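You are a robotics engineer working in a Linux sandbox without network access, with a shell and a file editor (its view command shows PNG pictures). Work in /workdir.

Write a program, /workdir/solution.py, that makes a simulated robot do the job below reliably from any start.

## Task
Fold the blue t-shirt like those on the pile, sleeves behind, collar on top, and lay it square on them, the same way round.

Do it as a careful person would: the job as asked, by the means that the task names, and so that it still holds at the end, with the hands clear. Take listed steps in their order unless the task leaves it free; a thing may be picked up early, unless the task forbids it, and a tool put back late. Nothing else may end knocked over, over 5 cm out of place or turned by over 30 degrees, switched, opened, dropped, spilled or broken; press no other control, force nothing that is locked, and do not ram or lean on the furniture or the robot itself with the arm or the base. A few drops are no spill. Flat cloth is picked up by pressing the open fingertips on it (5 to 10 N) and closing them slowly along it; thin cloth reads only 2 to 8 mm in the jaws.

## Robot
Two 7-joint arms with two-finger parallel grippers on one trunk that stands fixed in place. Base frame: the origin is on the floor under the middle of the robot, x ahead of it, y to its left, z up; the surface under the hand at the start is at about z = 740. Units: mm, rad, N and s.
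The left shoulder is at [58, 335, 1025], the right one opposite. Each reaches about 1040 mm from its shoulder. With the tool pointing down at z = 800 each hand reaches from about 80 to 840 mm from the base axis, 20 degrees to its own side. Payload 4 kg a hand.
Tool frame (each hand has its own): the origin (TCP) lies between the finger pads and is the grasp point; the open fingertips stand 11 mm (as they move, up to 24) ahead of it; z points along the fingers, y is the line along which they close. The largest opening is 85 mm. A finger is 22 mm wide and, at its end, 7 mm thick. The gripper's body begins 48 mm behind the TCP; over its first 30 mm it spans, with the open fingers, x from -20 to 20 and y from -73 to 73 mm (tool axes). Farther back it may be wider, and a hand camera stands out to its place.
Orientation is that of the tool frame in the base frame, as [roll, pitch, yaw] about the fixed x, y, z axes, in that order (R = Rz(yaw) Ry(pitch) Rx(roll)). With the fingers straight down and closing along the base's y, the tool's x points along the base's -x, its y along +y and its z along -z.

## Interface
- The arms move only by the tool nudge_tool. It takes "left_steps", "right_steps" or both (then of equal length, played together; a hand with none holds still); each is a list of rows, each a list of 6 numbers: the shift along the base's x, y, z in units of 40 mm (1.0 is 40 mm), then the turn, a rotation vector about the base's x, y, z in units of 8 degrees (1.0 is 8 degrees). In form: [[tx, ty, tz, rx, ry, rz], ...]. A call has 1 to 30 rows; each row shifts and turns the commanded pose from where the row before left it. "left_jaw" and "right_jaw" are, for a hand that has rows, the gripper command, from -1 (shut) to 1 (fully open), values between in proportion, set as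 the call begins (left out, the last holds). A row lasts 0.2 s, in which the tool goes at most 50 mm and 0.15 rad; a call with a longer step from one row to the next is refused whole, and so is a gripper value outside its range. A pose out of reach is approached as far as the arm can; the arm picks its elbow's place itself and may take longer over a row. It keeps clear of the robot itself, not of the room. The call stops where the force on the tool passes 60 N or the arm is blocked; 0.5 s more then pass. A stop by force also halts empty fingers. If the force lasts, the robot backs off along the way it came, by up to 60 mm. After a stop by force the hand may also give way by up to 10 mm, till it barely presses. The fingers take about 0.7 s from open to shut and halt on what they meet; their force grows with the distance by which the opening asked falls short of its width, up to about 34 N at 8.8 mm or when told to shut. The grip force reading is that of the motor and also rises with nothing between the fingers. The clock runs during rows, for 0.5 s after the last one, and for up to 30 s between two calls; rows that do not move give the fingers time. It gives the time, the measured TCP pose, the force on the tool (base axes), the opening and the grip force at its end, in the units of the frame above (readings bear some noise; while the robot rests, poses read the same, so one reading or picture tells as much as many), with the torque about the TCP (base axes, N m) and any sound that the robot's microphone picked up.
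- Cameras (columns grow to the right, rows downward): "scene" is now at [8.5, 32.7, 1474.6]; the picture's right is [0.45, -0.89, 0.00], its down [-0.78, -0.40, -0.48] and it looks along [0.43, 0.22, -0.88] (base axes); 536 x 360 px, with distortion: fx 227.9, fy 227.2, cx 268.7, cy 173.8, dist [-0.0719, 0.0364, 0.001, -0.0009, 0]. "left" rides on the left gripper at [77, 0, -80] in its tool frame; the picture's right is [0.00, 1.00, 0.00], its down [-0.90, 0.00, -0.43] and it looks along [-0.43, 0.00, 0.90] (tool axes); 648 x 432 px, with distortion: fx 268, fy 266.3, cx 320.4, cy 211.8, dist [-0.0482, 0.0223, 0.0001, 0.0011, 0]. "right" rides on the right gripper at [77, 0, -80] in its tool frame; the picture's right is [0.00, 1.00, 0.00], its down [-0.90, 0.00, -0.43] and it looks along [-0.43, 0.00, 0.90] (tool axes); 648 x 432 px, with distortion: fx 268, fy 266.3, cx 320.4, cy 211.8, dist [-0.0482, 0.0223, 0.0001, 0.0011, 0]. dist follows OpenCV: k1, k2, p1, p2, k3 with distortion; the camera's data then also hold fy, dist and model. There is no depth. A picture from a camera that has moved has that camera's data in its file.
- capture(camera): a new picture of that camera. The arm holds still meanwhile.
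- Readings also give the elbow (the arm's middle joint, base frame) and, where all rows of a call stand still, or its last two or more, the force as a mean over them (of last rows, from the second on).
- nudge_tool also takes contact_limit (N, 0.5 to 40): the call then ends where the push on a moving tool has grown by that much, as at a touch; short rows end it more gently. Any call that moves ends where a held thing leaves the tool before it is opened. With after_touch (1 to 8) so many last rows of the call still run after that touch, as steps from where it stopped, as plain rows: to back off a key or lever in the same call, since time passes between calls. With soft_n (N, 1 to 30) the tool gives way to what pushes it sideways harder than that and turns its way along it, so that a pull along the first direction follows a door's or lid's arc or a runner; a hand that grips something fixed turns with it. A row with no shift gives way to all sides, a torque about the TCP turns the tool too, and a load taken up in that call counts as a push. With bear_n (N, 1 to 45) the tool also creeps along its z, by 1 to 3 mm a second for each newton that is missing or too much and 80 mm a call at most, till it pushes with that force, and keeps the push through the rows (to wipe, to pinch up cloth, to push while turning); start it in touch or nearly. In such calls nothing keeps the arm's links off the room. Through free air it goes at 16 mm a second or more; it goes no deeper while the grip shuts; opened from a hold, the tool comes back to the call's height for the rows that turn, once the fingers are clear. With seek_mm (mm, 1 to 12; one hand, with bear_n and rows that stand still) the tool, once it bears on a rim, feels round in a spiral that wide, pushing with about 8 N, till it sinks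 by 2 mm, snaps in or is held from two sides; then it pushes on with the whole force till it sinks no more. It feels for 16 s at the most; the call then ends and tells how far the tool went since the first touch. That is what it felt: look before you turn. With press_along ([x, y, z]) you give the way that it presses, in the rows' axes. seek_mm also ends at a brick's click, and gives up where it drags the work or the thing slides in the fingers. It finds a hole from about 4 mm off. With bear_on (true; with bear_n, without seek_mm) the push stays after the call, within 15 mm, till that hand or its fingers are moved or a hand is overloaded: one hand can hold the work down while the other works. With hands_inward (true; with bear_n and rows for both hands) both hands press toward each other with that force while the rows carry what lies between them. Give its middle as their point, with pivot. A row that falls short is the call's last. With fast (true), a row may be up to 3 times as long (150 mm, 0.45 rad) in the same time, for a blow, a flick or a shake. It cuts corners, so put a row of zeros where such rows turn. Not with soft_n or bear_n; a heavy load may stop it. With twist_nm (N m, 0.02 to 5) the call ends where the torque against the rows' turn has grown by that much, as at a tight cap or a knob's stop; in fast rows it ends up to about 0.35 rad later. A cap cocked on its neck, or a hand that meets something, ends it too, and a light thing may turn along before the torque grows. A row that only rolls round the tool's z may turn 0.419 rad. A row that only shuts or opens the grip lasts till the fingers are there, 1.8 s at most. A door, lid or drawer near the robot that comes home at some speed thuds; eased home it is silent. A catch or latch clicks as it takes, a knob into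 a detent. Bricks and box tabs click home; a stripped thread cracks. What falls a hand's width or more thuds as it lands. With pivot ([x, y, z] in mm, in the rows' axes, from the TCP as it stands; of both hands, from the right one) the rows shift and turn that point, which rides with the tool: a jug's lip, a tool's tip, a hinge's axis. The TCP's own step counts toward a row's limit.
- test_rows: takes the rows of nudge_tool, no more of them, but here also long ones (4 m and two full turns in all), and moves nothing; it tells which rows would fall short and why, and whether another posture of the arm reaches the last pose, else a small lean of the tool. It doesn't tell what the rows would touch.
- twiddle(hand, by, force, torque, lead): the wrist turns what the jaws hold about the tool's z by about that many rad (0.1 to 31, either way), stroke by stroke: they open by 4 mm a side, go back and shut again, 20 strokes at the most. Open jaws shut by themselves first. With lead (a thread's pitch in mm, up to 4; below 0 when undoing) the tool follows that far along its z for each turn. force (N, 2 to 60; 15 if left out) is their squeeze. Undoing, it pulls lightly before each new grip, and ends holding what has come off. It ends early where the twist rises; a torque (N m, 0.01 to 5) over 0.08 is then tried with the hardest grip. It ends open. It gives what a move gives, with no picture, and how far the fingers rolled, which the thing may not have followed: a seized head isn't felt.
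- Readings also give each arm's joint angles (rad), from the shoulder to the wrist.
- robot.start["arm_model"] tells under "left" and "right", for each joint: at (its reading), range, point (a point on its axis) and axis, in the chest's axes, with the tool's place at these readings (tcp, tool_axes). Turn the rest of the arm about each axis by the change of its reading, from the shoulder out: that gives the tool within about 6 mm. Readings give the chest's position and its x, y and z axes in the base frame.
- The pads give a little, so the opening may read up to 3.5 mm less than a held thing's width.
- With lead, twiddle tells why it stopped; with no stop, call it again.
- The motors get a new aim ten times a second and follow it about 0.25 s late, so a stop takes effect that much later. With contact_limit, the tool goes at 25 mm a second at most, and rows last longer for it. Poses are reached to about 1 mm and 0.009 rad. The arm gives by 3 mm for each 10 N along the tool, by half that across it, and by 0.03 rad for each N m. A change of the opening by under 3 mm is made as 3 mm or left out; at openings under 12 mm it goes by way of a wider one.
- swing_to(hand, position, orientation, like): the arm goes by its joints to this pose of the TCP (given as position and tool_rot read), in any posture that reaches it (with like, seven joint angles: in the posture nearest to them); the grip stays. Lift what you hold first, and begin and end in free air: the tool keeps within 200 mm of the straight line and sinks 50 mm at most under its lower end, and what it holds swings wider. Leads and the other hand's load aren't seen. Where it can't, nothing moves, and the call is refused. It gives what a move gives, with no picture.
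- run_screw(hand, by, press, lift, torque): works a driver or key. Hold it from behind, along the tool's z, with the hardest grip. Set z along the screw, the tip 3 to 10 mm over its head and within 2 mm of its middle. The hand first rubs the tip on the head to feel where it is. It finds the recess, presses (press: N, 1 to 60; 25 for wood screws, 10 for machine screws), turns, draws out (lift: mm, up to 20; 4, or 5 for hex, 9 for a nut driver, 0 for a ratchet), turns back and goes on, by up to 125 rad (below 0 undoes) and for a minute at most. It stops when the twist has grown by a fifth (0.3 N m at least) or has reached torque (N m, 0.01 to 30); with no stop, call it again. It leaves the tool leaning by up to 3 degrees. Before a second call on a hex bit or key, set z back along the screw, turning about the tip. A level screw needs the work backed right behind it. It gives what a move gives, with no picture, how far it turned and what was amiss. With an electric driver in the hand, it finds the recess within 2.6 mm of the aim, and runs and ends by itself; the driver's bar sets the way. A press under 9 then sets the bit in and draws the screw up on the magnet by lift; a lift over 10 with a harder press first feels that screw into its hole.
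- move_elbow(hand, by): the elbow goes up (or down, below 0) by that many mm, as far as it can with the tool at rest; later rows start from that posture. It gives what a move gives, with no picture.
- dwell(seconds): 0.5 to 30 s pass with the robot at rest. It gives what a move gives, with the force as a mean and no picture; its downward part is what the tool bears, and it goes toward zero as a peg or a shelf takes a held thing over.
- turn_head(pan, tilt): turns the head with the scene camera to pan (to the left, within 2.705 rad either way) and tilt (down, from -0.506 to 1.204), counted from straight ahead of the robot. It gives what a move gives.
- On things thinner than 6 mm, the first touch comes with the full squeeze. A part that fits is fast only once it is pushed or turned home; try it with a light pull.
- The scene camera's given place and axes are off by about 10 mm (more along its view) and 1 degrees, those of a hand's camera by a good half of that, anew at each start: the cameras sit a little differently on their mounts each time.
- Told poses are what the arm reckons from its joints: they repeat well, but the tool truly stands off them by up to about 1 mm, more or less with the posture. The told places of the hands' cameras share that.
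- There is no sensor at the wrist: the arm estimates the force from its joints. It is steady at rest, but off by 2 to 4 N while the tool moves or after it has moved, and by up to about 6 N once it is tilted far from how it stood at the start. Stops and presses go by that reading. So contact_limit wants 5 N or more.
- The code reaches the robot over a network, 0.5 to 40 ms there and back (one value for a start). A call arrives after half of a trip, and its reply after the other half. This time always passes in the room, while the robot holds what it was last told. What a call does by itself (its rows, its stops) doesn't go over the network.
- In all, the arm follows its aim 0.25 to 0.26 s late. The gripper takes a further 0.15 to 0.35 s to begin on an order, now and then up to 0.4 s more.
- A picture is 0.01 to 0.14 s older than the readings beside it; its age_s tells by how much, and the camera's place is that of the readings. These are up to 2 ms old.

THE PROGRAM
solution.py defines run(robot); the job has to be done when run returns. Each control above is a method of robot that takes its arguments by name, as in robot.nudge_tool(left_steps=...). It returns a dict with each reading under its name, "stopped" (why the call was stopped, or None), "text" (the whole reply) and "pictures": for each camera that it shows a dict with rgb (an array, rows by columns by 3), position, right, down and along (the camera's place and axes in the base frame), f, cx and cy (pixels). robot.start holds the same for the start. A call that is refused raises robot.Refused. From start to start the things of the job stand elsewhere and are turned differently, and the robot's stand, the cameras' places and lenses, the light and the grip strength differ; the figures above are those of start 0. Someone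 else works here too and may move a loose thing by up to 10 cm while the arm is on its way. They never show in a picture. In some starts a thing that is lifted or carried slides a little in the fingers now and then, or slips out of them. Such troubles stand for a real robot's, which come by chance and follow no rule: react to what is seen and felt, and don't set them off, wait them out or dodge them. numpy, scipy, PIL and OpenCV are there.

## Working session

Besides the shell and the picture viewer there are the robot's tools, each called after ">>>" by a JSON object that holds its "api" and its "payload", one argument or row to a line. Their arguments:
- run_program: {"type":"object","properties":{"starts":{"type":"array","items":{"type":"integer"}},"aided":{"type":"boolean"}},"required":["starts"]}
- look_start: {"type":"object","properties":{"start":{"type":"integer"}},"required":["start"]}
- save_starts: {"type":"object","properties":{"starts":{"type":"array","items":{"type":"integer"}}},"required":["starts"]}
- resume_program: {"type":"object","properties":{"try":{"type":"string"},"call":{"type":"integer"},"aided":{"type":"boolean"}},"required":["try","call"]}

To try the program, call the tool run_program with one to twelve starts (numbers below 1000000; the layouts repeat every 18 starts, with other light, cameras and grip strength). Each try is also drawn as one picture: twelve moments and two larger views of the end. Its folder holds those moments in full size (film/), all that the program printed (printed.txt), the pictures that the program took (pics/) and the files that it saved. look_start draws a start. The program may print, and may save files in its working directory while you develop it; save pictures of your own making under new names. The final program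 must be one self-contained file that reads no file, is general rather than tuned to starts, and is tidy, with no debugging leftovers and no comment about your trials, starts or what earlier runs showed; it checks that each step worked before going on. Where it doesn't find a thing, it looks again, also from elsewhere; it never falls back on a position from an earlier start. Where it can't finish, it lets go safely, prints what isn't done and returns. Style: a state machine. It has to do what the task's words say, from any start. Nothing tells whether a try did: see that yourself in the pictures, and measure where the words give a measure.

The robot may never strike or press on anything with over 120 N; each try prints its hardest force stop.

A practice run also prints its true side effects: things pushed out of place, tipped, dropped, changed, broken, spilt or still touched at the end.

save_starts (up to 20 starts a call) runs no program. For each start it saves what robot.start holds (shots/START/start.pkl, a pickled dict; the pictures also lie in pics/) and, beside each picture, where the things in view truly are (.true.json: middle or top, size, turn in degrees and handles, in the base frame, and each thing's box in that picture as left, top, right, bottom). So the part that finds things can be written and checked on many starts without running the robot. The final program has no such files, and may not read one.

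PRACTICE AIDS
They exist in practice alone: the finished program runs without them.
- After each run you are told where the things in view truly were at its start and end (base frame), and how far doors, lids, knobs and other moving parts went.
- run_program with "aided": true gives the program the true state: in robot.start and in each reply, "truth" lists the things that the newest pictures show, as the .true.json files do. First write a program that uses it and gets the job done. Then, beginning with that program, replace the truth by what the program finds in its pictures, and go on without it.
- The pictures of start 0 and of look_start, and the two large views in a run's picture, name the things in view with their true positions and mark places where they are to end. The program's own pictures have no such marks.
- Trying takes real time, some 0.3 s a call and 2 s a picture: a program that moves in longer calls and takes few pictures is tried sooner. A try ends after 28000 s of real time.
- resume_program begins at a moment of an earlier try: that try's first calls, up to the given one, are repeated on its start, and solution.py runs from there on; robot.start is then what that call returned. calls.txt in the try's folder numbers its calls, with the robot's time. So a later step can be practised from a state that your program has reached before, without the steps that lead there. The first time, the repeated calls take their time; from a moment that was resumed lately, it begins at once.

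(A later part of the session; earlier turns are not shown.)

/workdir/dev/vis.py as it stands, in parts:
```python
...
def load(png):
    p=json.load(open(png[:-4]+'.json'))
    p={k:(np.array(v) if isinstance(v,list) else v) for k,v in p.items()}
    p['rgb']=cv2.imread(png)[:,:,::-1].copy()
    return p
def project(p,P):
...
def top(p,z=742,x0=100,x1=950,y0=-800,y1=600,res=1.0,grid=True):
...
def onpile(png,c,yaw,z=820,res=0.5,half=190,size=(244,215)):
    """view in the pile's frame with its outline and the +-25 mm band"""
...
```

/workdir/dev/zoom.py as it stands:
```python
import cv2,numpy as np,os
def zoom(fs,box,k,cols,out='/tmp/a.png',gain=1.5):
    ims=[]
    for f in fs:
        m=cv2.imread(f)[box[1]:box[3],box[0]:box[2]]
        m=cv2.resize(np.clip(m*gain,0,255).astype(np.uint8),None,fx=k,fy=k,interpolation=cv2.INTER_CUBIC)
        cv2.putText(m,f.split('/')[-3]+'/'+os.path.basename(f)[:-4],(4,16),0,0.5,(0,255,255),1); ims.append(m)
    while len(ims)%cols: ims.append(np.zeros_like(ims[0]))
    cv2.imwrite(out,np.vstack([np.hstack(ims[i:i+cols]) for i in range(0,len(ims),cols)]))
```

```bash
cd /workdir/dev; cat > show.py <<'EOF'
import sys,glob,re
from vis import *
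run=sys.argv[1]; a=[];b=[]
for d in sorted(glob.glob(f'../runs/{run}_start*'),key=lambda d:int(d.split('start')[1])):
    k=int(d.split('start')[1])%18
    t=json.load(open(f'../shots/{k}/pics/000_scene.true.json'))['things']
    p=max([x for x in t if x['name'].startswith('folded')],key=lambda x:x['centre'][2])
    fs=sorted(glob.glob(d+'/pics/*_right.png'))
    m=onpile(fs[-1],p['centre'],p['yaw'],z=825,res=0.66,half=165); cv2.putText(m,d.split('/')[-1],(5,18),0,0.6,(0,0,0),2); a.append(m)
    fs=sorted(glob.glob(d+'/pics/*_scene.png'))
    if len(sys.argv)>2:
        m=top(load(fs[int(sys.argv[2])]),746,280,740,-250,400,res=650/500,grid=False)[:,:500]; b.append(np.clip(m*1.5,0,255).astype(np.uint8))
cv2.imwrite('/tmp/a.png',np.vstack([np.hstack(a)]+([np.hstack(b)] if b else [])))
EOF
python3 show.py 012 2; grep -h "packet\|!!" ../runs/012*/printed.txt | cut -c1-300
```

```text
  TRUTH packet sides [220. 360. 174. 396.] {'centre': [495,28,746],'corners': [[326,-87,752],[525,-181,742],[665,151,742],[525,255,746]],'top_z': 767,'own_corners': [[665,151,742],[525,-181,742],[430,-161,741],[580,209,741]],'lies_open': 0.54,'neck': [613,-22,742]}
  TRUTH packet sides [222. 359. 210. 359.] {'centre': [494,32,747],'corners': [[320,-90,751],[524,-176,742],[660,156,742],[467,237,755]],'top_z': 765,'own_corners': [[660,156,742],[524,-176,742],[435,-160,741],[579,196,741]],'lies_open': 0.54,'neck': [614,-12,742]}
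  TRUTH packet sides [177. 401. 173. 360.] {'centre': [496,25,748],'corners': [[330,-100,757],[483,-188,752],[633,184,746],[467,233,752]],'top_z': 770,'own_corners': [[627,121,742],[518,-140,742],[439,-151,741],[570,169,741]],'lies_open': 0.51,'neck': [613,-24,745]}
```

View /tmp/a.png

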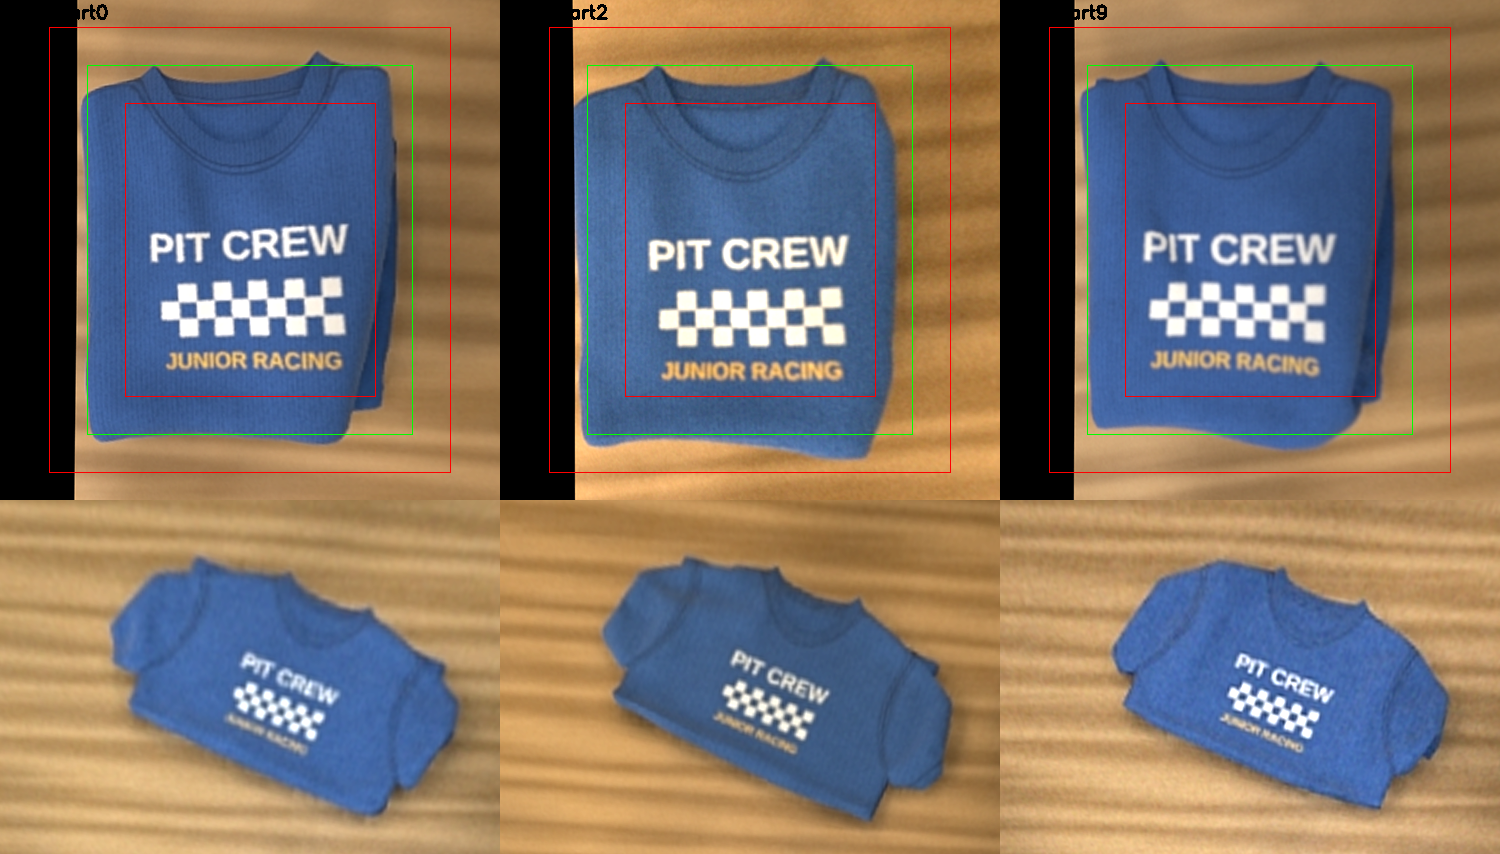

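```bash
cd /workdir/dev; python3 - <<'EOF'
from vis import *
import glob
out=[]
for r in ('011','012'):
    row=[]
    for k,c in ((0,(412,-420)),(2,(477,-385)),(9,(434,-402))):
        f=sorted(glob.glob(f'../runs/{r}_start{k}/pics/*_scene.png'))[-1]; p=load(f); u,v=project(p,np.array([*c,810.])); u=int(u);v=int(v)
        m=p['rgb'][max(0,v-55):v+55,u-65:u+65,::-1]; row.append(cv2.resize(np.clip(m*1.7,0,255).astype(np.uint8),(520,440),interpolation=cv2.INTER_CUBIC))
    out.append(np.hstack(row))
cv2.imwrite('/tmp/a.png',np.vstack(out))
EOF
```

```text
(no output)
```

View /tmp/a.png

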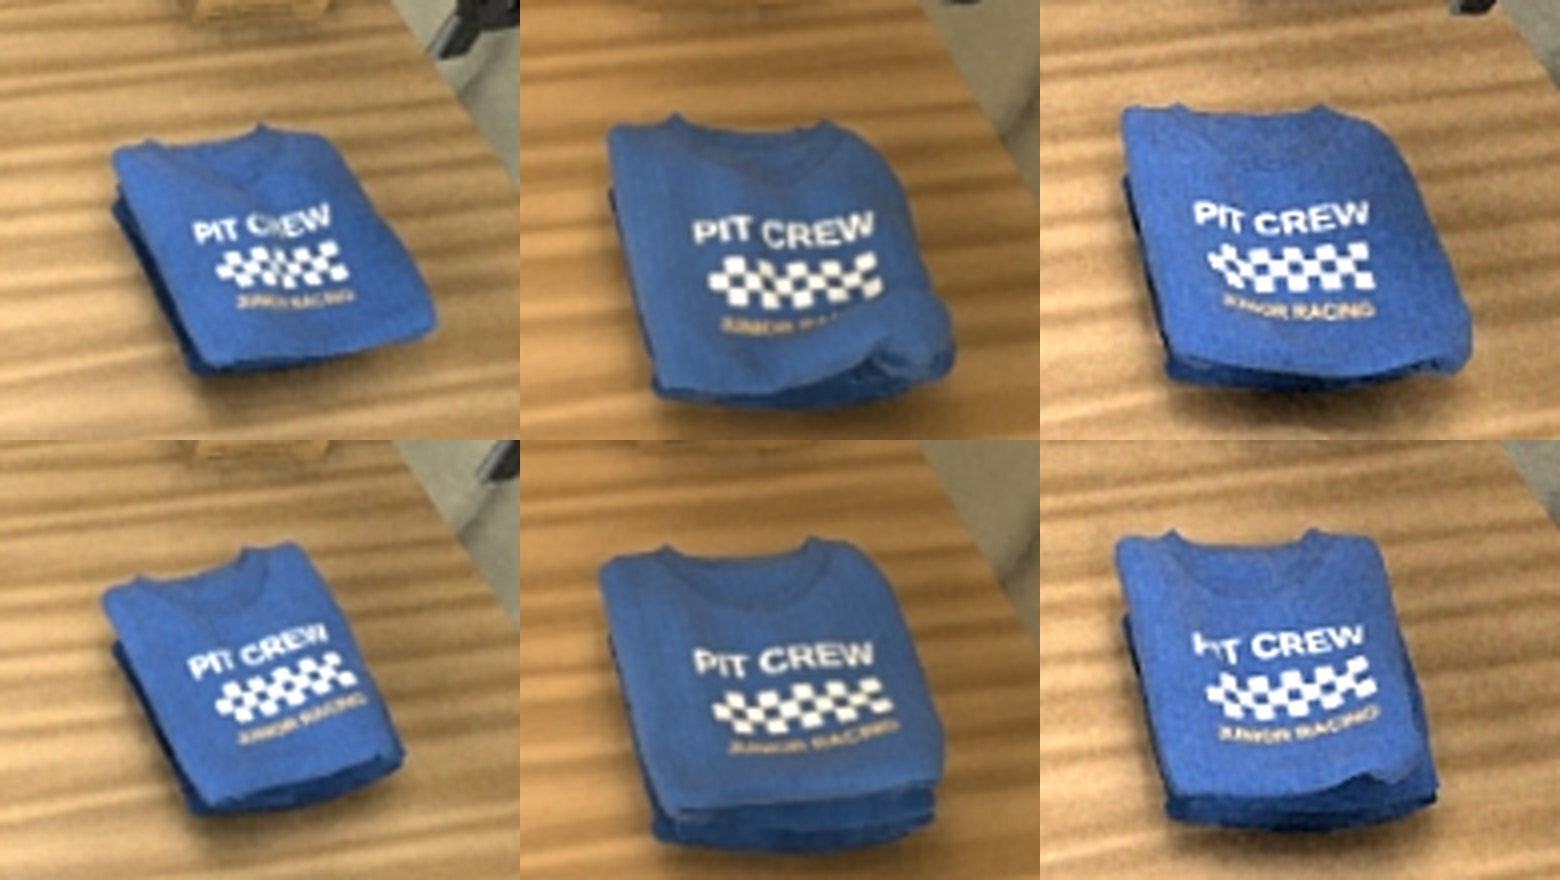

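```bash
cd /workdir/dev; cat lib.py; echo ------; cat z.py; echo ------; cat e8.py
```

```text
import numpy as np, cv2, time, json
from scipy.spatial.transform import Rotation as Rot
SIDES=('left','right')
DOWN=Rot.from_euler('xyz',[np.pi,0,np.pi])
def ori(yaw=0.0,lean=(0,0,0)):
    return Rot.from_rotvec(np.radians(np.array(lean,float)))*Rot.from_euler('z',yaw,degrees=True)*DOWN
class Bot:
    def __init__(s,robot):
        s.r=robot; s.last=robot.start; s.t0=time.time()
    def pos(s,h): return np.array(s.last[h+'_position'],float)
    def rot(s,h): return Rot.from_euler('xyz',s.last[h+'_tool_rot'])
    def log(s,tag=''):
        l=s.last
        print(tag,'t=%.1f real=%.0f'%(l['time_s'],time.time()-s.t0),'STOP:'+str(l['stopped']) if l.get('stopped') else '')
        for h in SIDES: print('    ',h,l[h+'_position'],'F',l[h+'_contact_force'],'w',l[h+'_width'],'g',l[h+'_grip_force'],'elb',l[h+'_elbow'])
    def call(s,name,**k):
        r=getattr(s.r,name)(**k); s.last={**s.last,**r}; return r
    def rows(s,paths,**k):
        """paths: hand -> list of (pos,rot)"""
        n=len(next(iter(paths.values())))
        steps={}
        for h,p in paths.items():
            c=s.pos(h); q=s.rot(h); out=[]
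            for P,Q in p:
                Q=q if Q is None else Q
                out.append([float(v) for v in np.r_[(P-c)/40,np.degrees((Q*q.inv()).as_rotvec())/8]]); c=P; q=Q
            steps[h]=out
        for i in range(0,n,30):
            r=s.call('nudge_tool',**{h+'_steps':v[i:i+30] for h,v in steps.items()},**k)
            t=[l for l in r['text'].split('\n') if not l.startswith(('left_','right_','chest','head','time_s','left joints','right joints'))]
            if t: print('   !!',t)
            if r['stopped']: break
        return r
    def go(s,speed=40,n=None,**kw):
        goals={h:kw.pop(h) for h in SIDES if h in kw}
        goals={h:(np.array(g[0],float),g[1] if g[1] is not None else s.rot(h)) for h,g in goals.items()}
        if n is None:
            n=1
            for h,(P,Q) in goals.items():
                n=max(n,int(np.ceil(np.linalg.norm(P-s.pos(h))/speed)),int(np.ceil((Q*s.rot(h).inv()).magnitude()/0.14)))
        paths={}
        for h,(P,Q) in goals.items():
            c=s.pos(h); q=s.rot(h); rv=(Q*q.inv()).as_rotvec()
            paths[h]=[(c+(P-c)*t,Rot.from_rotvec(rv*t)*q) for t in np.arange(1,n+1)/n]
        return s.rows(paths,**kw)
    def way(s,pts,speed=30,**kw):
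        """pts: hand -> list of waypoints (pos,rot or None)"""
        cur={h:(s.pos(h),s.rot(h)) for h in pts}; paths={h:[] for h in pts}
        for i in range(len(next(iter(pts.values())))):
            g={h:(np.array(pts[h][i][0],float),pts[h][i][1] if pts[h][i][1] is not None else cur[h][1]) for h in pts}
            n=max(max(1,int(np.ceil(np.linalg.norm(g[h][0]-cur[h][0])/speed)),int(np.ceil((g[h][1]*cur[h][1].inv()).magnitude()/0.14))) for h in pts)
            for h in pts:
                c,q=cur[h]; rv=(g[h][1]*q.inv()).as_rotvec()
                paths[h]+=[(c+(g[h][0]-c)*t,Rot.from_rotvec(rv*t)*q) for t in np.arange(1,n+1)/n]
            cur=g
        return s.rows(paths,**kw)
    def jaw(s,hands,mm,n=1,**k):
        v=float(np.clip(mm/85*2-1,-1,1))
        return s.call('nudge_tool',**{h+'_steps':[[0]*6]*n for h in hands},**{h+'_jaw':v for h in hands},**k)
    def snap(s,*cams):
        return [s.call('capture',camera=c)['pictures'][c] for c in cams]
def shirt_frame(robot):
    T=robot.start['truth']; T=T['things'] if isinstance(T,dict) else T
    sh=[x for x in T if x['name']=='blue t-shirt'][0]
    c=np.array(sh['own_corners']); hem=((c[0]+c[1])/2)[:2]; u=np.array(sh['neck'])[:2]-hem; u/=np.linalg.norm(u)
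    return hem,u,np.array([-u[1],u[0]])
CENTRES={0:(476,49),1:(499,-118),2:(545,147),3:(476,85),4:(520,61),5:(501,-20),6:(471,8),7:(481,38),8:(534,68),9:(483,36),10:(539,74),11:(500,-67),12:(501,91),13:(517,121),14:(465,61),15:(499,147),16:(469,108),17:(507,124)}
def which(robot):
    c=[x for x in robot.start['truth'] if x['name']=='blue t-shirt'][0]['centre']
    return min(CENTRES,key=lambda k:np.hypot(CENTRES[k][0]-c[0],CENTRES[k][1]-c[1]))
def J(mm): return float(np.clip(mm/85*2-1,-1,1))
def tip(mm): return float(np.interp(mm,[0,15,25,35,46,60,72,85],[24,24,23.6,22.8,21.4,18.8,15.5,11]))
def grip(b,w,n=1,**k):
    return b.call('nudge_tool',**{h+'_steps':[[0]*6]*n for h in w},**{h+'_jaw':J(x) for h,x in w.items()},**k)
def short(b,tag):
    l=b.last
    print('%-10s t=%.1f real=%.0f'%(tag,l['time_s'],time.time()-b.t0),' | '.join('%s Fz %.1f w %.1f g %.1f'%(np.round(l[h+'_position']).astype(int).tolist(),l[h+'_contact_force'][2],l[h+'_width'],l[h+'_grip_force']) for h in SIDES),'STOP:'+str(l['stopped']) if l.get('stopped') else '')
TABLE=740.
def tcp(F,Q,w=0):
    """TCP that puts the lowest edge of the fingertips at F"""
    M=Q.as_matrix()
    return np.array(F,float)-M[:,2]*tip(w)+np.array([0,0,11*abs(M[2,0])])
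def truth_shirt(b):
    return [x for x in b.last['truth'] if x['name']=='blue t-shirt'][0]
def park(b,z=1050):
    b.go(left=((450,330,z),ori(0)),right=((450,-330,z),ori(0)),speed=48,left_jaw=1,right_jaw=1)

SH={'left':np.array([58,335,1025.]),'right':np.array([58,-335,1025.])}
HOME={'left':[-0.45,0.5,-0.9,1.55,0.45,1.3,2.55],'right':[-0.45,0.5,-0.9,1.55,0.45,1.3,2.55]}
def span(h,F,q): return np.linalg.norm(np.array(F)-q.apply([0,0,333.5])-SH[h])
def pinch(b,F,Q,w,force=5,steps=2,ztop=743,hover=50,shift=(0,0,0)):
    at=lambda dz:{h:(tcp(np.r_[F[h][:2],ztop+dz],Q[h],w),Q[h]) for h in F}
    b.go(**at(hover),speed=48,**{h+'_jaw':J(w) for h in F}); short(b,'above')
    b.go(**at(0),speed=25); short(b,'near')
    k=dict(bear_n=force,press_along=[0,0,-1])
    b.call('nudge_tool',**{h+'_steps':[[0]*6]*2 for h in F},**k); short(b,'bear')
    d=np.array(shift,float)/40/steps/2
    for i in range(1,steps):
        b.call('nudge_tool',**{h+'_steps':[[*d,0,0,0]]*2 for h in F},**{h+'_jaw':J(w*(1-i/steps)) for h in F},**k); short(b,'close')
    b.call('nudge_tool',**{h+'_steps':[[d[0],d[1],0.015,0,0,0]]*2+[[0,0,-0.015,0,0,0]] for h in F},**{h+'_jaw':-1 for h in F}); short(b,'shut')
def side_fold(b,hem,u,v,s,drag,w=50,force=5,c0=107,a_near=22,a_far=448,stretch=3,tilt=38,asym=True):
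    yaw=np.degrees(np.arctan2(u[1],u[0]))
    P=lambda a,c,z: np.r_[hem+a*u+s*c*v,z]
    far='left' if s>0 else 'right'; near='right' if far=='left' else 'left'
    u3=np.r_[u,0]; v3=np.r_[v,0]
    Q={far:ori(yaw,-30*v3),near:ori(yaw)}; A={far:a_far,near:a_near}
    b.go(**{far:(tcp(P(a_far,c0,900),Q[far]),Q[far])},speed=48)
    pinch(b,{h:P(A[h],c0,0) for h in A},Q,w,force,shift=-s*v3*w/2*asym)
    b.snap(near)
    c0-=w/2*asym
    A[far]+=stretch; A[near]-=stretch
    def wp(c,z,t):
        out={}
        for h in A:
            F=P(A[h],c0+c,TABLE+z)
            for tt in np.arange(t,-30,-2):
                q=Rot.from_rotvec(-s*np.radians(tt)*u3)*Q[h]
                if span(h,F,q)<715: break
            out[h]=(tcp(F,q),q)
        return out
    e=max(0,drag-35); d=drag-e
    pts=[wp(-10+e/4,30,0),wp(-160+e,168,0)]
    b.way({h:[p[h] for p in pts] for h in A},speed=30); short(b,'lifted')
    b.snap(near)
    pts=[wp(-90+e+d*.2,100,tilt*.5),wp(-45+e+d*.4,55,tilt),wp(-8+e+d,18,tilt),wp(drag,12,tilt)]
    b.way({h:[p[h] for p in pts] for h in A},speed=22); short(b,'laid')
    b.snap(near)
    b.call('nudge_tool',**{h+'_steps':[[0,0,0.004,0,0,0]] for h in A},**{h+'_jaw':J(35) for h in A}); short(b,'open')
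    pts=[wp(drag+15,45,tilt),wp(drag+15,160,0)]
    b.way({h:[p[h] for p in pts] for h in A},speed=40); short(b,'away')
def last_fold(b,hem,u,v,half,pile,w=50,inset=25,force=5,a_mid=240,leanL=50,end=-105):
    yaw=np.degrees(np.arctan2(u[1],u[0]))
    S={'left':1,'right':-1}
    def pose(o,ang,a,c,z,tilt=0):
        R=Rot.from_euler('z',ang,degrees=True); out={}; T=Rot.from_euler('y',-tilt,degrees=True)
        for h in SIDES:
            F=np.r_[o,0]+R.apply([a,S[h]*c,z])
            if h=='right': q=R*T*ori(-90,(40,0,0))
            else:
                best=None
                for lean in range(leanL,90,5):
                    for tw in range(0,61,5):
                        q=Rot.from_euler('z',tw,degrees=True)*R*T*ori(90,(-lean,0,0))
                        k=(lean-leanL)**2+tw**2+max(0,span(h,F,q)-715)*1000
                        if best is None or k<best[0]: best=(k,q)
                q=best[1]
            out[h]=(tcp(F,q),q)
        return out
    c=half-inset
    p=pose(hem,yaw,a_mid,c+60,900); b.go(**p,speed=48)
    Q={h:p[h][1] for h in SIDES}
    pinch(b,{h:hem+a_mid*u+S[h]*c*v for h in SIDES},Q,w,force,ztop=746)
    b.snap('left','right')
    def way(pts,speed): b.way({h:[p[h] for p in pts] for h in SIDES},speed=speed)
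    pc=np.array(pile['centre'][:2]); pa=pile['yaw']+90; top=802
    pts=[pose(hem,yaw,a_mid,c+2,850),pose(hem,yaw,a_mid,c+2,1070)]
    over=[pose(pc,pa,135,c+2,1070)]
    down=[pose(pc,pa,128,c+2,top+240),pose(pc,pa,75,c+2,top+188,0),pose(pc,pa,20,c+2,top+135,10),pose(pc,pa,end+20,c+2,top+35,25),pose(pc,pa,end,c+2,top+18,35)]
    away=[pose(pc,pa,end-20,c+25,top+50,35),pose(pc,pa,end-20,c+60,top+200,0)]
    way(pts,25); short(b,'up'); b.snap('left','right','scene')
    way(over,25); short(b,'over'); b.snap('left','scene')
    way(down,20); short(b,'laid')
    b.snap('left','right','scene')
    b.call('nudge_tool',**{h+'_steps':[[0,0,0.004,0,0,0]] for h in SIDES},**{h+'_jaw':J(35) for h in SIDES}); short(b,'open')
    way(away,35); short(b,'away')
    b.go(left=((450,150,1050),ori(0)),right=((pc[0]+10,pc[1],1050),ori(0)),speed=48,left_jaw=1,right_jaw=1); b.snap('right','scene')
def refind(b,s):
    b.snap('scene'); t=truth_shirt(b); print(t); c=np.array(t['own_corners'])[:,:2]
    i,j=(0,3) if s>0 else (1,2)
    d=c[j]-c[i]; ang=np.arctan2(d[1],d[0])-s*np.arctan2(91.5,386)
    u=np.array([np.cos(ang),np.sin(ang)]); v=np.array([-u[1],u[0]])
    return c[i]-s*182.5*v,u,v
def strip(b):
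    b.snap('scene'); t=truth_shirt(b); print(t)
    c=np.array(t['corners'])[:,:2]; hem=(c[0]+c[1])/2; u=(c[2]+c[3])/2-hem; u/=np.linalg.norm(u); v=np.array([-u[1],u[0]])
    return hem,u,v,((c[0]-c[1])@v+(c[3]-c[2])@v)/4
------
GOOD={'left':[-0.15,0.55,-0.6,1.45,0.3,1.3,2.6],'right':[-0.1,0.58,-0.55,1.45,0.3,1.3,2.6]}
def Rz(d): return Rot.from_euler('z',d,degrees=True)
def Rx(d): return Rot.from_euler('x',d,degrees=True)
def Ry(d): return Rot.from_euler('y',d,degrees=True)
def at(o,ang,a,c,z): return np.r_[o[0],o[1],0]+Rz(ang).apply([a,c,z])
def tr(b,tag):
    b.snap('scene')
    t=[x for x in b.last['truth'] if x['name']=='blue t-shirt']
    if t:
        t=t[0]; k=np.array(t['corners'])
        print('  TRUTH',tag,'sides',np.round(np.linalg.norm(k-np.roll(k,-1,0),axis=1)),str({k:v for k,v in t.items() if k!='name'}).replace('.0','').replace(', ',',')); return t
def ready(b):
    for h,y in (('left',230),('right',-230)):
        if np.abs(np.array(b.last[h+'_joint angles'])-GOOD[h]).max()>0.7:
            b.call('swing_to',hand=h,position=[500,y,1000],orientation=[np.pi,0,np.pi],like=GOOD[h])
def way(b,pts,speed,tag,**k):
    b.way({h:[p[h] for p in pts] for h in pts[0]},speed=speed,**k); short(b,tag)
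def pinch(b,F,Q,w,force=5,ztop=743,hover=45):
    at=lambda dz:{h:(tcp(np.r_[F[h][:2],ztop+dz],Q[h],w),Q[h]) for h in F}
    b.go(**at(hover),speed=48,**{h+'_jaw':J(w) for h in F})
    b.go(**at(0),speed=25); short(b,'near')
    k=dict(bear_n=force,press_along=[0,0,-1])
    b.call('nudge_tool',**{h+'_steps':[[0]*6]*2 for h in F},**k)
    b.call('nudge_tool',**{h+'_steps':[[0]*6] for h in F},**{h+'_jaw':J(w/2) for h in F},**k); short(b,'close')
    b.call('nudge_tool',**{h+'_steps':[[0]*6] for h in F},**{h+'_jaw':-1 for h in F}); short(b,'shut')
def cross_fold(b,hem,yaw,o2,yaw2,a_mid=240,c=160,lean=0,air=0,w=50,tilt=25,pull=3,reach=290):
    S={'left':1,'right':-1}
    def pose(o,ang,a,cc,z,tilt=0):
        out={}
        for h in SIDES:
            q=Rz(ang)*Ry(-tilt)*ori(90*S[h],(-S[h]*lean,0,0)); out[h]=(tcp(at(o,ang,a,S[h]*cc,TABLE+air+z),q),q)
        return out
    p=pose(hem,yaw,a_mid,c,160); b.go(**p,speed=48)
    if air: way(b,[pose(hem,yaw,a_mid,c,0)],40,'pinch')
    else: pinch(b,{h:at(hem,yaw,a_mid,S[h]*c,0) for h in SIDES},{h:p[h][1] for h in SIDES},w)
    c+=pull
    way(b,[pose(hem,yaw,a_mid,c,60),pose(hem,yaw,a_mid,c,270),pose(o2,yaw2,reach,c,265,tilt)],30,'up')
    if not air: tr(b,'up')
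    way(b,[pose(o2,yaw2,reach-15,c,220,tilt),pose(o2,yaw2,60,c,35,tilt),pose(o2,yaw2,15,c,12,tilt)],24,'laid')
    b.call('nudge_tool',**{h+'_steps':[[0,0,0.004,0,0,0]] for h in SIDES},**{h+'_jaw':J(35) for h in SIDES}); short(b,'open')
    way(b,[pose(o2,yaw2,0,c,45,tilt),pose(o2,yaw2,60,c+30,200,0)],40,'away')
def z_fold(b,o,yaw,pile,c0=108,a_near=24,a_far=205,air=0,w=50,pitch=12,end=94,TL=55,TR=55,dz=0,off=18):
    A={'left':a_near,'right':a_far}; Q={'left':ori(0,(0,-pitch,0)),'right':ori(-180,(0,-pitch,0))}
    pc=pile['centre']; pa=pile['yaw']+90
    def pose(o,ang,da,c,z,tl=0,tr=0,kh=0,off=0):
        out={}
        for h,t,e in (('left',tl,-dz*kh/2),('right',tr,dz*kh/2)):
            F=at(o,ang,A[h]+da,c+off*np.sin(np.radians(t)),z+e); q=Rz(ang)*Rx(-t)*Q[h]
            out[h]=(F-q.apply([0,0,24]),q)
        return out
    b.go(right=(b.pos('right'),Rz(yaw-135)*DOWN),speed=48)
    p=pose(o,yaw,0,c0,900); b.go(**p,speed=48); short(b,'over')
    if air: way(b,[pose(o,yaw,0,c0,TABLE+air)],40,'pinch')
    else:
        pinch(b,{h:at(o,yaw,A[h],c0,0) for h in SIDES},{h:p[h][1] for h in SIDES},w,ztop=746)
    A['left']-=2; A['right']+=2
    top=802+air
    way(b,[pose(o,yaw,0,c0-15,800+air),pose(o,yaw,0,c0-130,950,30,0,.3),pose(o,yaw,0,c0-250,1090,65,0,1)],30,'up')
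    if not air: tr(b,'up')
    P=lambda c,H,kh=1,f=1,e=0:pose(pc,pa,-116,c,top+H,TL+e*(60-TL),TR+e*(38-TR),kh,off*f)
    way(b,[P(80,300-air),P(-5,290-air)],28,'over pile')
    if not air: tr(b,'over')
    way(b,[P(-88,207)],20,'flap')
    if not air: tr(b,'flap')
    way(b,[P(-86,187),P(-45,152),P(22,88,1,.7,.2),P(62,53,.5,.3,.7),P(end-6,28,0,0,1),P(end,22,0,0,1)],20,'laid')
    b.call('nudge_tool',**{h+'_steps':[[0,0,0.1,0,0,0]] for h in SIDES},**{h+'_jaw':J(30) for h in SIDES}); short(b,'open')
    way(b,[P(end+30,50,0,0,1),P(end+80,150,0,0,.6)],35,'away')
    b.go(left=((420,100,1000),Rx(-20)*ori(0)),speed=48,left_jaw=1)
    b.go(left=((450,250,1050),ori(0)),right=((pc[0],pc[1]-45,1080),ori(-90+pa)),speed=48,right_jaw=1); short(b,'look')
    b.snap('right'); tr(b,'end')
def layout(robot):
    hem,u,v=shirt_frame(robot); yaw=np.degrees(np.arctan2(u[1],u[0]))
    pile=max([x for x in robot.start['truth'] if x['name'].startswith('folded')],key=lambda x:x['centre'][2])
    return hem,yaw,pile
def packet(t,a_mid=240):
    c=np.array(t['own_corners'])[:,:2]
    v=c[0]-c[1]; v/=np.linalg.norm(v); u=np.array([v[1],-v[0]])
    o=np.array(t['neck'][:2])-(484-a_mid-8)*u
    return o,np.degrees(np.arctan2(u[1],u[0]))
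------
def run(robot):
    b=Bot(robot); hem,yaw,pile=layout(robot); k=which(robot)
    b.call('turn_head',pan=-0.2,tilt=1.05); ready(b)
    o2=np.array([390,max(70,pile['centre'][1]+425)]); yaw2=-22
    cross_fold(b,hem,yaw,o2,yaw2,**{0:dict(c=165),2:dict(c=150,pull=6),9:dict(c=125)}.get(k,{}))
    b.go(left=((520,380,1020),None),right=((450,-200,1050),None),speed=48)
    t=tr(b,'packet'); o,yaw=packet(t) if t['lies_open']<0.9 else (o2,yaw2)
    z_fold(b,o,yaw,pile,**{0:dict(TL=75,TR=15,dz=28),2:dict(TL=70,TR=25,dz=18),9:dict(TL=65,TR=35,dz=12)}.get(k,{}))
```

```bash
cd /workdir/dev; cat kin.py; echo ------; cat sim.py; echo ------; cat ks.py; echo -----; cat show.py; echo ----; cat vis.py; ls ../runs ../runs/012*
```

```text
import numpy as np,pickle,re,glob
from scipy.spatial.transform import Rotation as Rot
M=pickle.load(open('/workdir/shots/0/start.pkl','rb'))['arm_model']
CH=np.array([0,0,1024.7])
def rot(a,t):
    K=np.array([[0,-a[2],a[1]],[a[2],0,-a[0]],[-a[1],a[0],0]]); return np.eye(3)+np.sin(t)*K+(1-np.cos(t))*K@K
def fk(h,q):
    m=M[h]; R=np.eye(3); t=np.zeros(3); pts=[]; ax=[]
    for i in range(7):
        p=R@m['point'][i]+t; a=R@m['axis'][i]; a/=np.linalg.norm(a); pts.append(p+CH); ax.append(a)
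        D=rot(a,q[i]-m['at'][i]); R=D@R; t=D@(t-p)+p
    return np.array(pts),np.array(ax),R@m['tcp']+t+CH,R@np.array(m['tool_axes']).T
def segs(h,q):
    p,a,t,R=fk(h,q)
    return {'upper':(p[1],p[3]),'fore':(p[3],p[5]),'wrist':(p[5],p[6]),'grip':(p[6],t-48*R[:,2]),'fing':(t-48*R[:,2],t+20*R[:,2]),'cam':(t+R@[77,-35,-90],t+R@[77,35,-90])}
def sd(A,B):
    s=np.linspace(0,1,25)[:,None]; a=A[0]+s*(A[1]-A[0]); b=B[0]+s*(B[1]-B[0])
    return np.linalg.norm(a[:,None]-b[None],axis=2).min()
def gaps(ql,qr):
    L=segs('left',ql); R=segs('right',qr)
    return sorted((round(sd(L[a],R[b])),a,b) for a in L for b in R)
if __name__=='__main__':
    for f in sorted(glob.glob('/workdir/runs/010*/printed.txt')):
        flag=''
        for l in open(f):
            if 'other arm' in l: flag='MEET'
            elif l.startswith('            q'):
                ql,qr=[eval(x) for x in re.findall(r'\[.*?\]',l)]
                g=gaps(ql,qr)
                if flag or g[0][0]<150: print(f[14:25],tag,flag,g[:3])
                flag=''
            if ' t=' in l: tag=l[:10]
def ik(h,q,P,R,it=8):
    q=np.array(q,float)
    for _ in range(it):
        p,a,t,Rc=fk(h,q)
        e=np.r_[(P-t)/300,Rot.from_matrix(R@Rc.T).as_rotvec()]
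        if np.abs(e).max()<1e-3: break
        Jm=np.vstack([np.cross(a,t-p).T/300,a.T])
        dq=Jm.T@np.linalg.solve(Jm@Jm.T+1e-3*np.eye(6),e); q+=dq*min(1,0.3/np.abs(dq).max())
    return q,np.abs(e).max()
def follow(h,q,P,R,n=None):
    _,_,t,Rc=fk(h,q); rv=Rot.from_matrix(R@Rc.T).as_rotvec(); out=[]
    n=n or max(1,int(np.linalg.norm(P-t)/30),int(np.linalg.norm(rv)/0.1))
    for s in np.arange(1,n+1)/n:
        q,e=ik(h,q,t+s*(P-t),Rot.from_rotvec(s*rv).as_matrix()@Rc); out.append((q,e))
    return out
def swivel(h,q):
    p=fk(h,q)[0]; S,E,W=p[1],p[3],p[5]; d=(W-S)/np.linalg.norm(W-S); up=np.array([0,0,1.])-d*d[2]; up/=np.linalg.norm(up)
    side=np.cross(up,d)*(1 if h=='left' else -1)
    return np.degrees(np.arctan2((E-S)@side,(E-S)@up))
------
"""Kinematic stand-in for the robot: min-norm IK, reports the tightest margins."""
import numpy as np,json,pickle
from scipy.spatial.transform import Rotation as Rot
import kin
SIDES=('left','right')
RANGE=np.array(kin.M['left']['range'])
class Refused(Exception): pass
class Fake:
    Refused=Refused
    def __init__(s,k,verbose=False):
        s.st=pickle.load(open(f'/workdir/shots/{k}/start.pkl','rb')); s.q={h:np.array(s.st[h+'_joint angles']) for h in SIDES}
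        T=json.load(open(f'/workdir/shots/{k}/pics/000_scene.true.json'))['things']
        s.truth=T; s.w={h:85 for h in SIDES}; s.t=0; s.worst={}; s.tag=''; s.start=s.read()
    def read(s):
        o={'time_s':s.t,'stopped':None,'text':'','truth':s.truth,'pictures':{'scene':None,'left':None,'right':None},'arm_model':kin.M}
        for h in SIDES:
            p,a,t,R=kin.fk(h,s.q[h])
            o.update({h+'_position':t.round(1).tolist(),h+'_tool_rot':Rot.from_matrix(R).as_euler('xyz').tolist(),h+'_contact_force':[0,0,0],h+'_width':s.w[h],h+'_grip_force':0,h+'_joint angles':s.q[h].round(2).tolist(),h+'_elbow':p[3].tolist()})
        return o
    def note(s,k,v):
        if v<s.worst.get(k,1e9): s.worst[k]=v
    def check(s):
        for h in SIDES:
            m=np.minimum(s.q[h]-RANGE[:,0],RANGE[:,1]-s.q[h]); m[3]=min(m[3],s.q[h][3]-0.15)
            for i in range(7): s.note(f'{h[0]}{i+1}',m[i]*200)
        for g,a,b in kin.gaps(s.q['left'],s.q['right'])[:8]:
            s.note('gap',g-(115 if not {'cam','fing'}&{a,b} else 90 if not {a,b}<={'cam','fing'} else 50))
    def report(s):
        w=sorted((round(v),k) for k,v in s.worst.items())[:2]; s.worst={}; return w
    def nudge_tool(s,**k):
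        cur={h:kin.fk(h,s.q[h])[2:] for h in SIDES}
        n=max(len(k.get(h+'_steps',[])) for h in SIDES)
        for i in range(n):
            for h in SIDES:
                if h+'_steps' in k:
                    r=np.array(k[h+'_steps'][i],float); P,R=cur[h]; P=P+r[:3]*40; R=Rot.from_rotvec(np.radians(r[3:]*8)).as_matrix()@R; cur[h]=(P,R)
                    s.q[h],e=kin.ik(h,s.q[h],P,R)
                    if e>5e-3: s.note(h[0]+'reach',-e*300)
            if i%2==0 or i==n-1: s.check()
            s.t+=.2
        for h in SIDES:
            if h+'_jaw' in k: s.w[h]=max(4,(k[h+'_jaw']+1)*42.5)
        return s.read()
    def swing_to(s,hand,position,orientation,like):
        s.q[hand]=kin.ik(hand,like,np.array(position,float),Rot.from_euler('xyz',orientation).as_matrix(),40)[0]; return s.read()
    def capture(s,camera): return s.read()
    def turn_head(s,**k): return s.read()
    def dwell(s,**k): return s.read()
------
import sys,io,contextlib
from sim import *
src=''.join(open('/workdir/dev/'+f).read() for f in sys.argv[1].split(','))
for k in (map(int,sys.argv[2].split(',')) if len(sys.argv)>2 else range(18)):
    ns={}; exec(src,ns); r=Fake(k); out=[]
    def short(b,tag):
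        w=r.report()
        if w and w[0][0]<35: out.append(f'{tag}:{w[0][1]}={w[0][0]}')
    ns['short']=short
    with contextlib.redirect_stdout(io.StringIO()): ns['run'](r)
    print(k,' '.join(out),[round(kin.swivel(h,r.q[h])) for h in SIDES])
-----
import sys,glob,re
from vis import *
run=sys.argv[1]; a=[];b=[]
for d in sorted(glob.glob(f'../runs/{run}_start*'),key=lambda d:int(d.split('start')[1])):
    k=int(d.split('start')[1])%18
    t=json.load(open(f'../shots/{k}/pics/000_scene.true.json'))['things']
    p=max([x for x in t if x['name'].startswith('folded')],key=lambda x:x['centre'][2])
    fs=sorted(glob.glob(d+'/pics/*_right.png'))
    m=onpile(fs[-1],p['centre'],p['yaw'],z=825,res=0.66,half=165); cv2.putText(m,d.split('/')[-1],(5,18),0,0.6,(0,0,0),2); a.append(m)
    fs=sorted(glob.glob(d+'/pics/*_scene.png'))
    if len(sys.argv)>2:
        m=top(load(fs[int(sys.argv[2])]),746,280,740,-250,400,res=650/500,grid=False)[:,:500]; b.append(np.clip(m*1.5,0,255).astype(np.uint8))
cv2.imwrite('/tmp/a.png',np.vstack([np.hstack(a)]+([np.hstack(b)] if b else [])))
----
import numpy as np, cv2, json, pickle
def load(png):
    p=json.load(open(png[:-4]+'.json'))
    p={k:(np.array(v) if isinstance(v,list) else v) for k,v in p.items()}
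    p['rgb']=cv2.imread(png)[:,:,::-1].copy()
    return p
def project(p,P):
    d=np.asarray(P,float)-p['position']
    z=d@p['along']; x=d@p['right']/z; y=d@p['down']/z
    k1,k2,p1,p2,k3=p['dist']; r2=x*x+y*y
    s=1+k1*r2+k2*r2*r2+k3*r2**3
    xd=x*s+2*p1*x*y+p2*(r2+2*x*x); yd=y*s+p1*(r2+2*y*y)+2*p2*x*y
    u=p['f']*xd+p['cx']; v=p['fy']*yd+p['cy']
    bad=(z<=1)|(r2>4)
    return np.where(bad,-1e4,u),np.where(bad,-1e4,v)
def top(p,z=742,x0=100,x1=950,y0=-800,y1=600,res=1.0,grid=True):
    xs=np.arange(x1,x0,-res); ys=np.arange(y1,y0,-res)
    X,Y=np.meshgrid(xs,ys,indexing='ij')
    u,v=project(p,np.stack([X,Y,np.full_like(X,z)],-1))
    im=cv2.remap(p['rgb'][:,:,::-1].copy(),u.astype(np.float32),v.astype(np.float32),cv2.INTER_CUBIC)
    if grid:
        for x in range(int(np.ceil(x0/100))*100,int(x1)+1,100):
            r=int((x1-x)/res); cv2.line(im,(0,r),(im.shape[1],r),(0,200,200),1); cv2.putText(im,str(x),(2,r-2),0,0.4,(0,255,255),1)
        for y in range(int(np.ceil(y0/100))*100,int(y1)+1,100):
            c=int((y1-y)/res); cv2.line(im,(c,0),(c,im.shape[0]),(0,200,200),1); cv2.putText(im,str(y),(c+2,12),0,0.4,(0,255,255),1)
    return im
def onpile(png,c,yaw,z=820,res=0.5,half=190,size=(244,215)):
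    """view in the pile's frame with its outline and the +-25 mm band"""
    p=load(png); a=np.radians(yaw+90); u=np.array([np.cos(a),np.sin(a)]); v=np.array([-u[1],u[0]])
    g=np.arange(half,-half,-res); A,C=np.meshgrid(g,g,indexing='ij')
    P=np.dstack([c[0]+A*u[0]+C*v[0],c[1]+A*u[1]+C*v[1],np.full_like(A,z)])
    U,V=project(p,P); im=cv2.remap(p['rgb'][:,:,::-1].copy(),U.astype(np.float32),V.astype(np.float32),cv2.INTER_CUBIC)
    im=np.clip(im*(120/max(40,np.median(im[...,0][len(g)//3:-len(g)//3,len(g)//3:-len(g)//3]))*1.25),0,255).astype(np.uint8)
    for d,col in ((0,(0,255,0)),(25,(0,0,255)),(-25,(0,0,255))):
        cv2.rectangle(im,(int((half-size[1]/2-d)/res),int((half-size[0]/2-d)/res)),(int((half+size[1]/2+d)/res),int((half+size[0]/2+d)/res)),col,1)
    return im
../runs:
002_start1
003_start7
004_start10
004_start2
004_start4
004_start8
005_start14
005_start7
005_start9
006_start14
006_start7
006_start9
007_start14
008_start16
008_start2
008_start5
009_start2
010_start1
010_start11
010_start16
010_start2
010_start5
010_start9
011_start0
011_start2
011_start9
012_start0
012_start2
012_start9

../runs/012_start0:
calls.txt
film
film.png
pics
printed.txt
solution.py

../runs/012_start2:
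calls.txt
film
film.png
pics
printed.txt
solution.py

../runs/012_start9:
calls.txt
film
film.png
pics
printed.txt
solution.py
```

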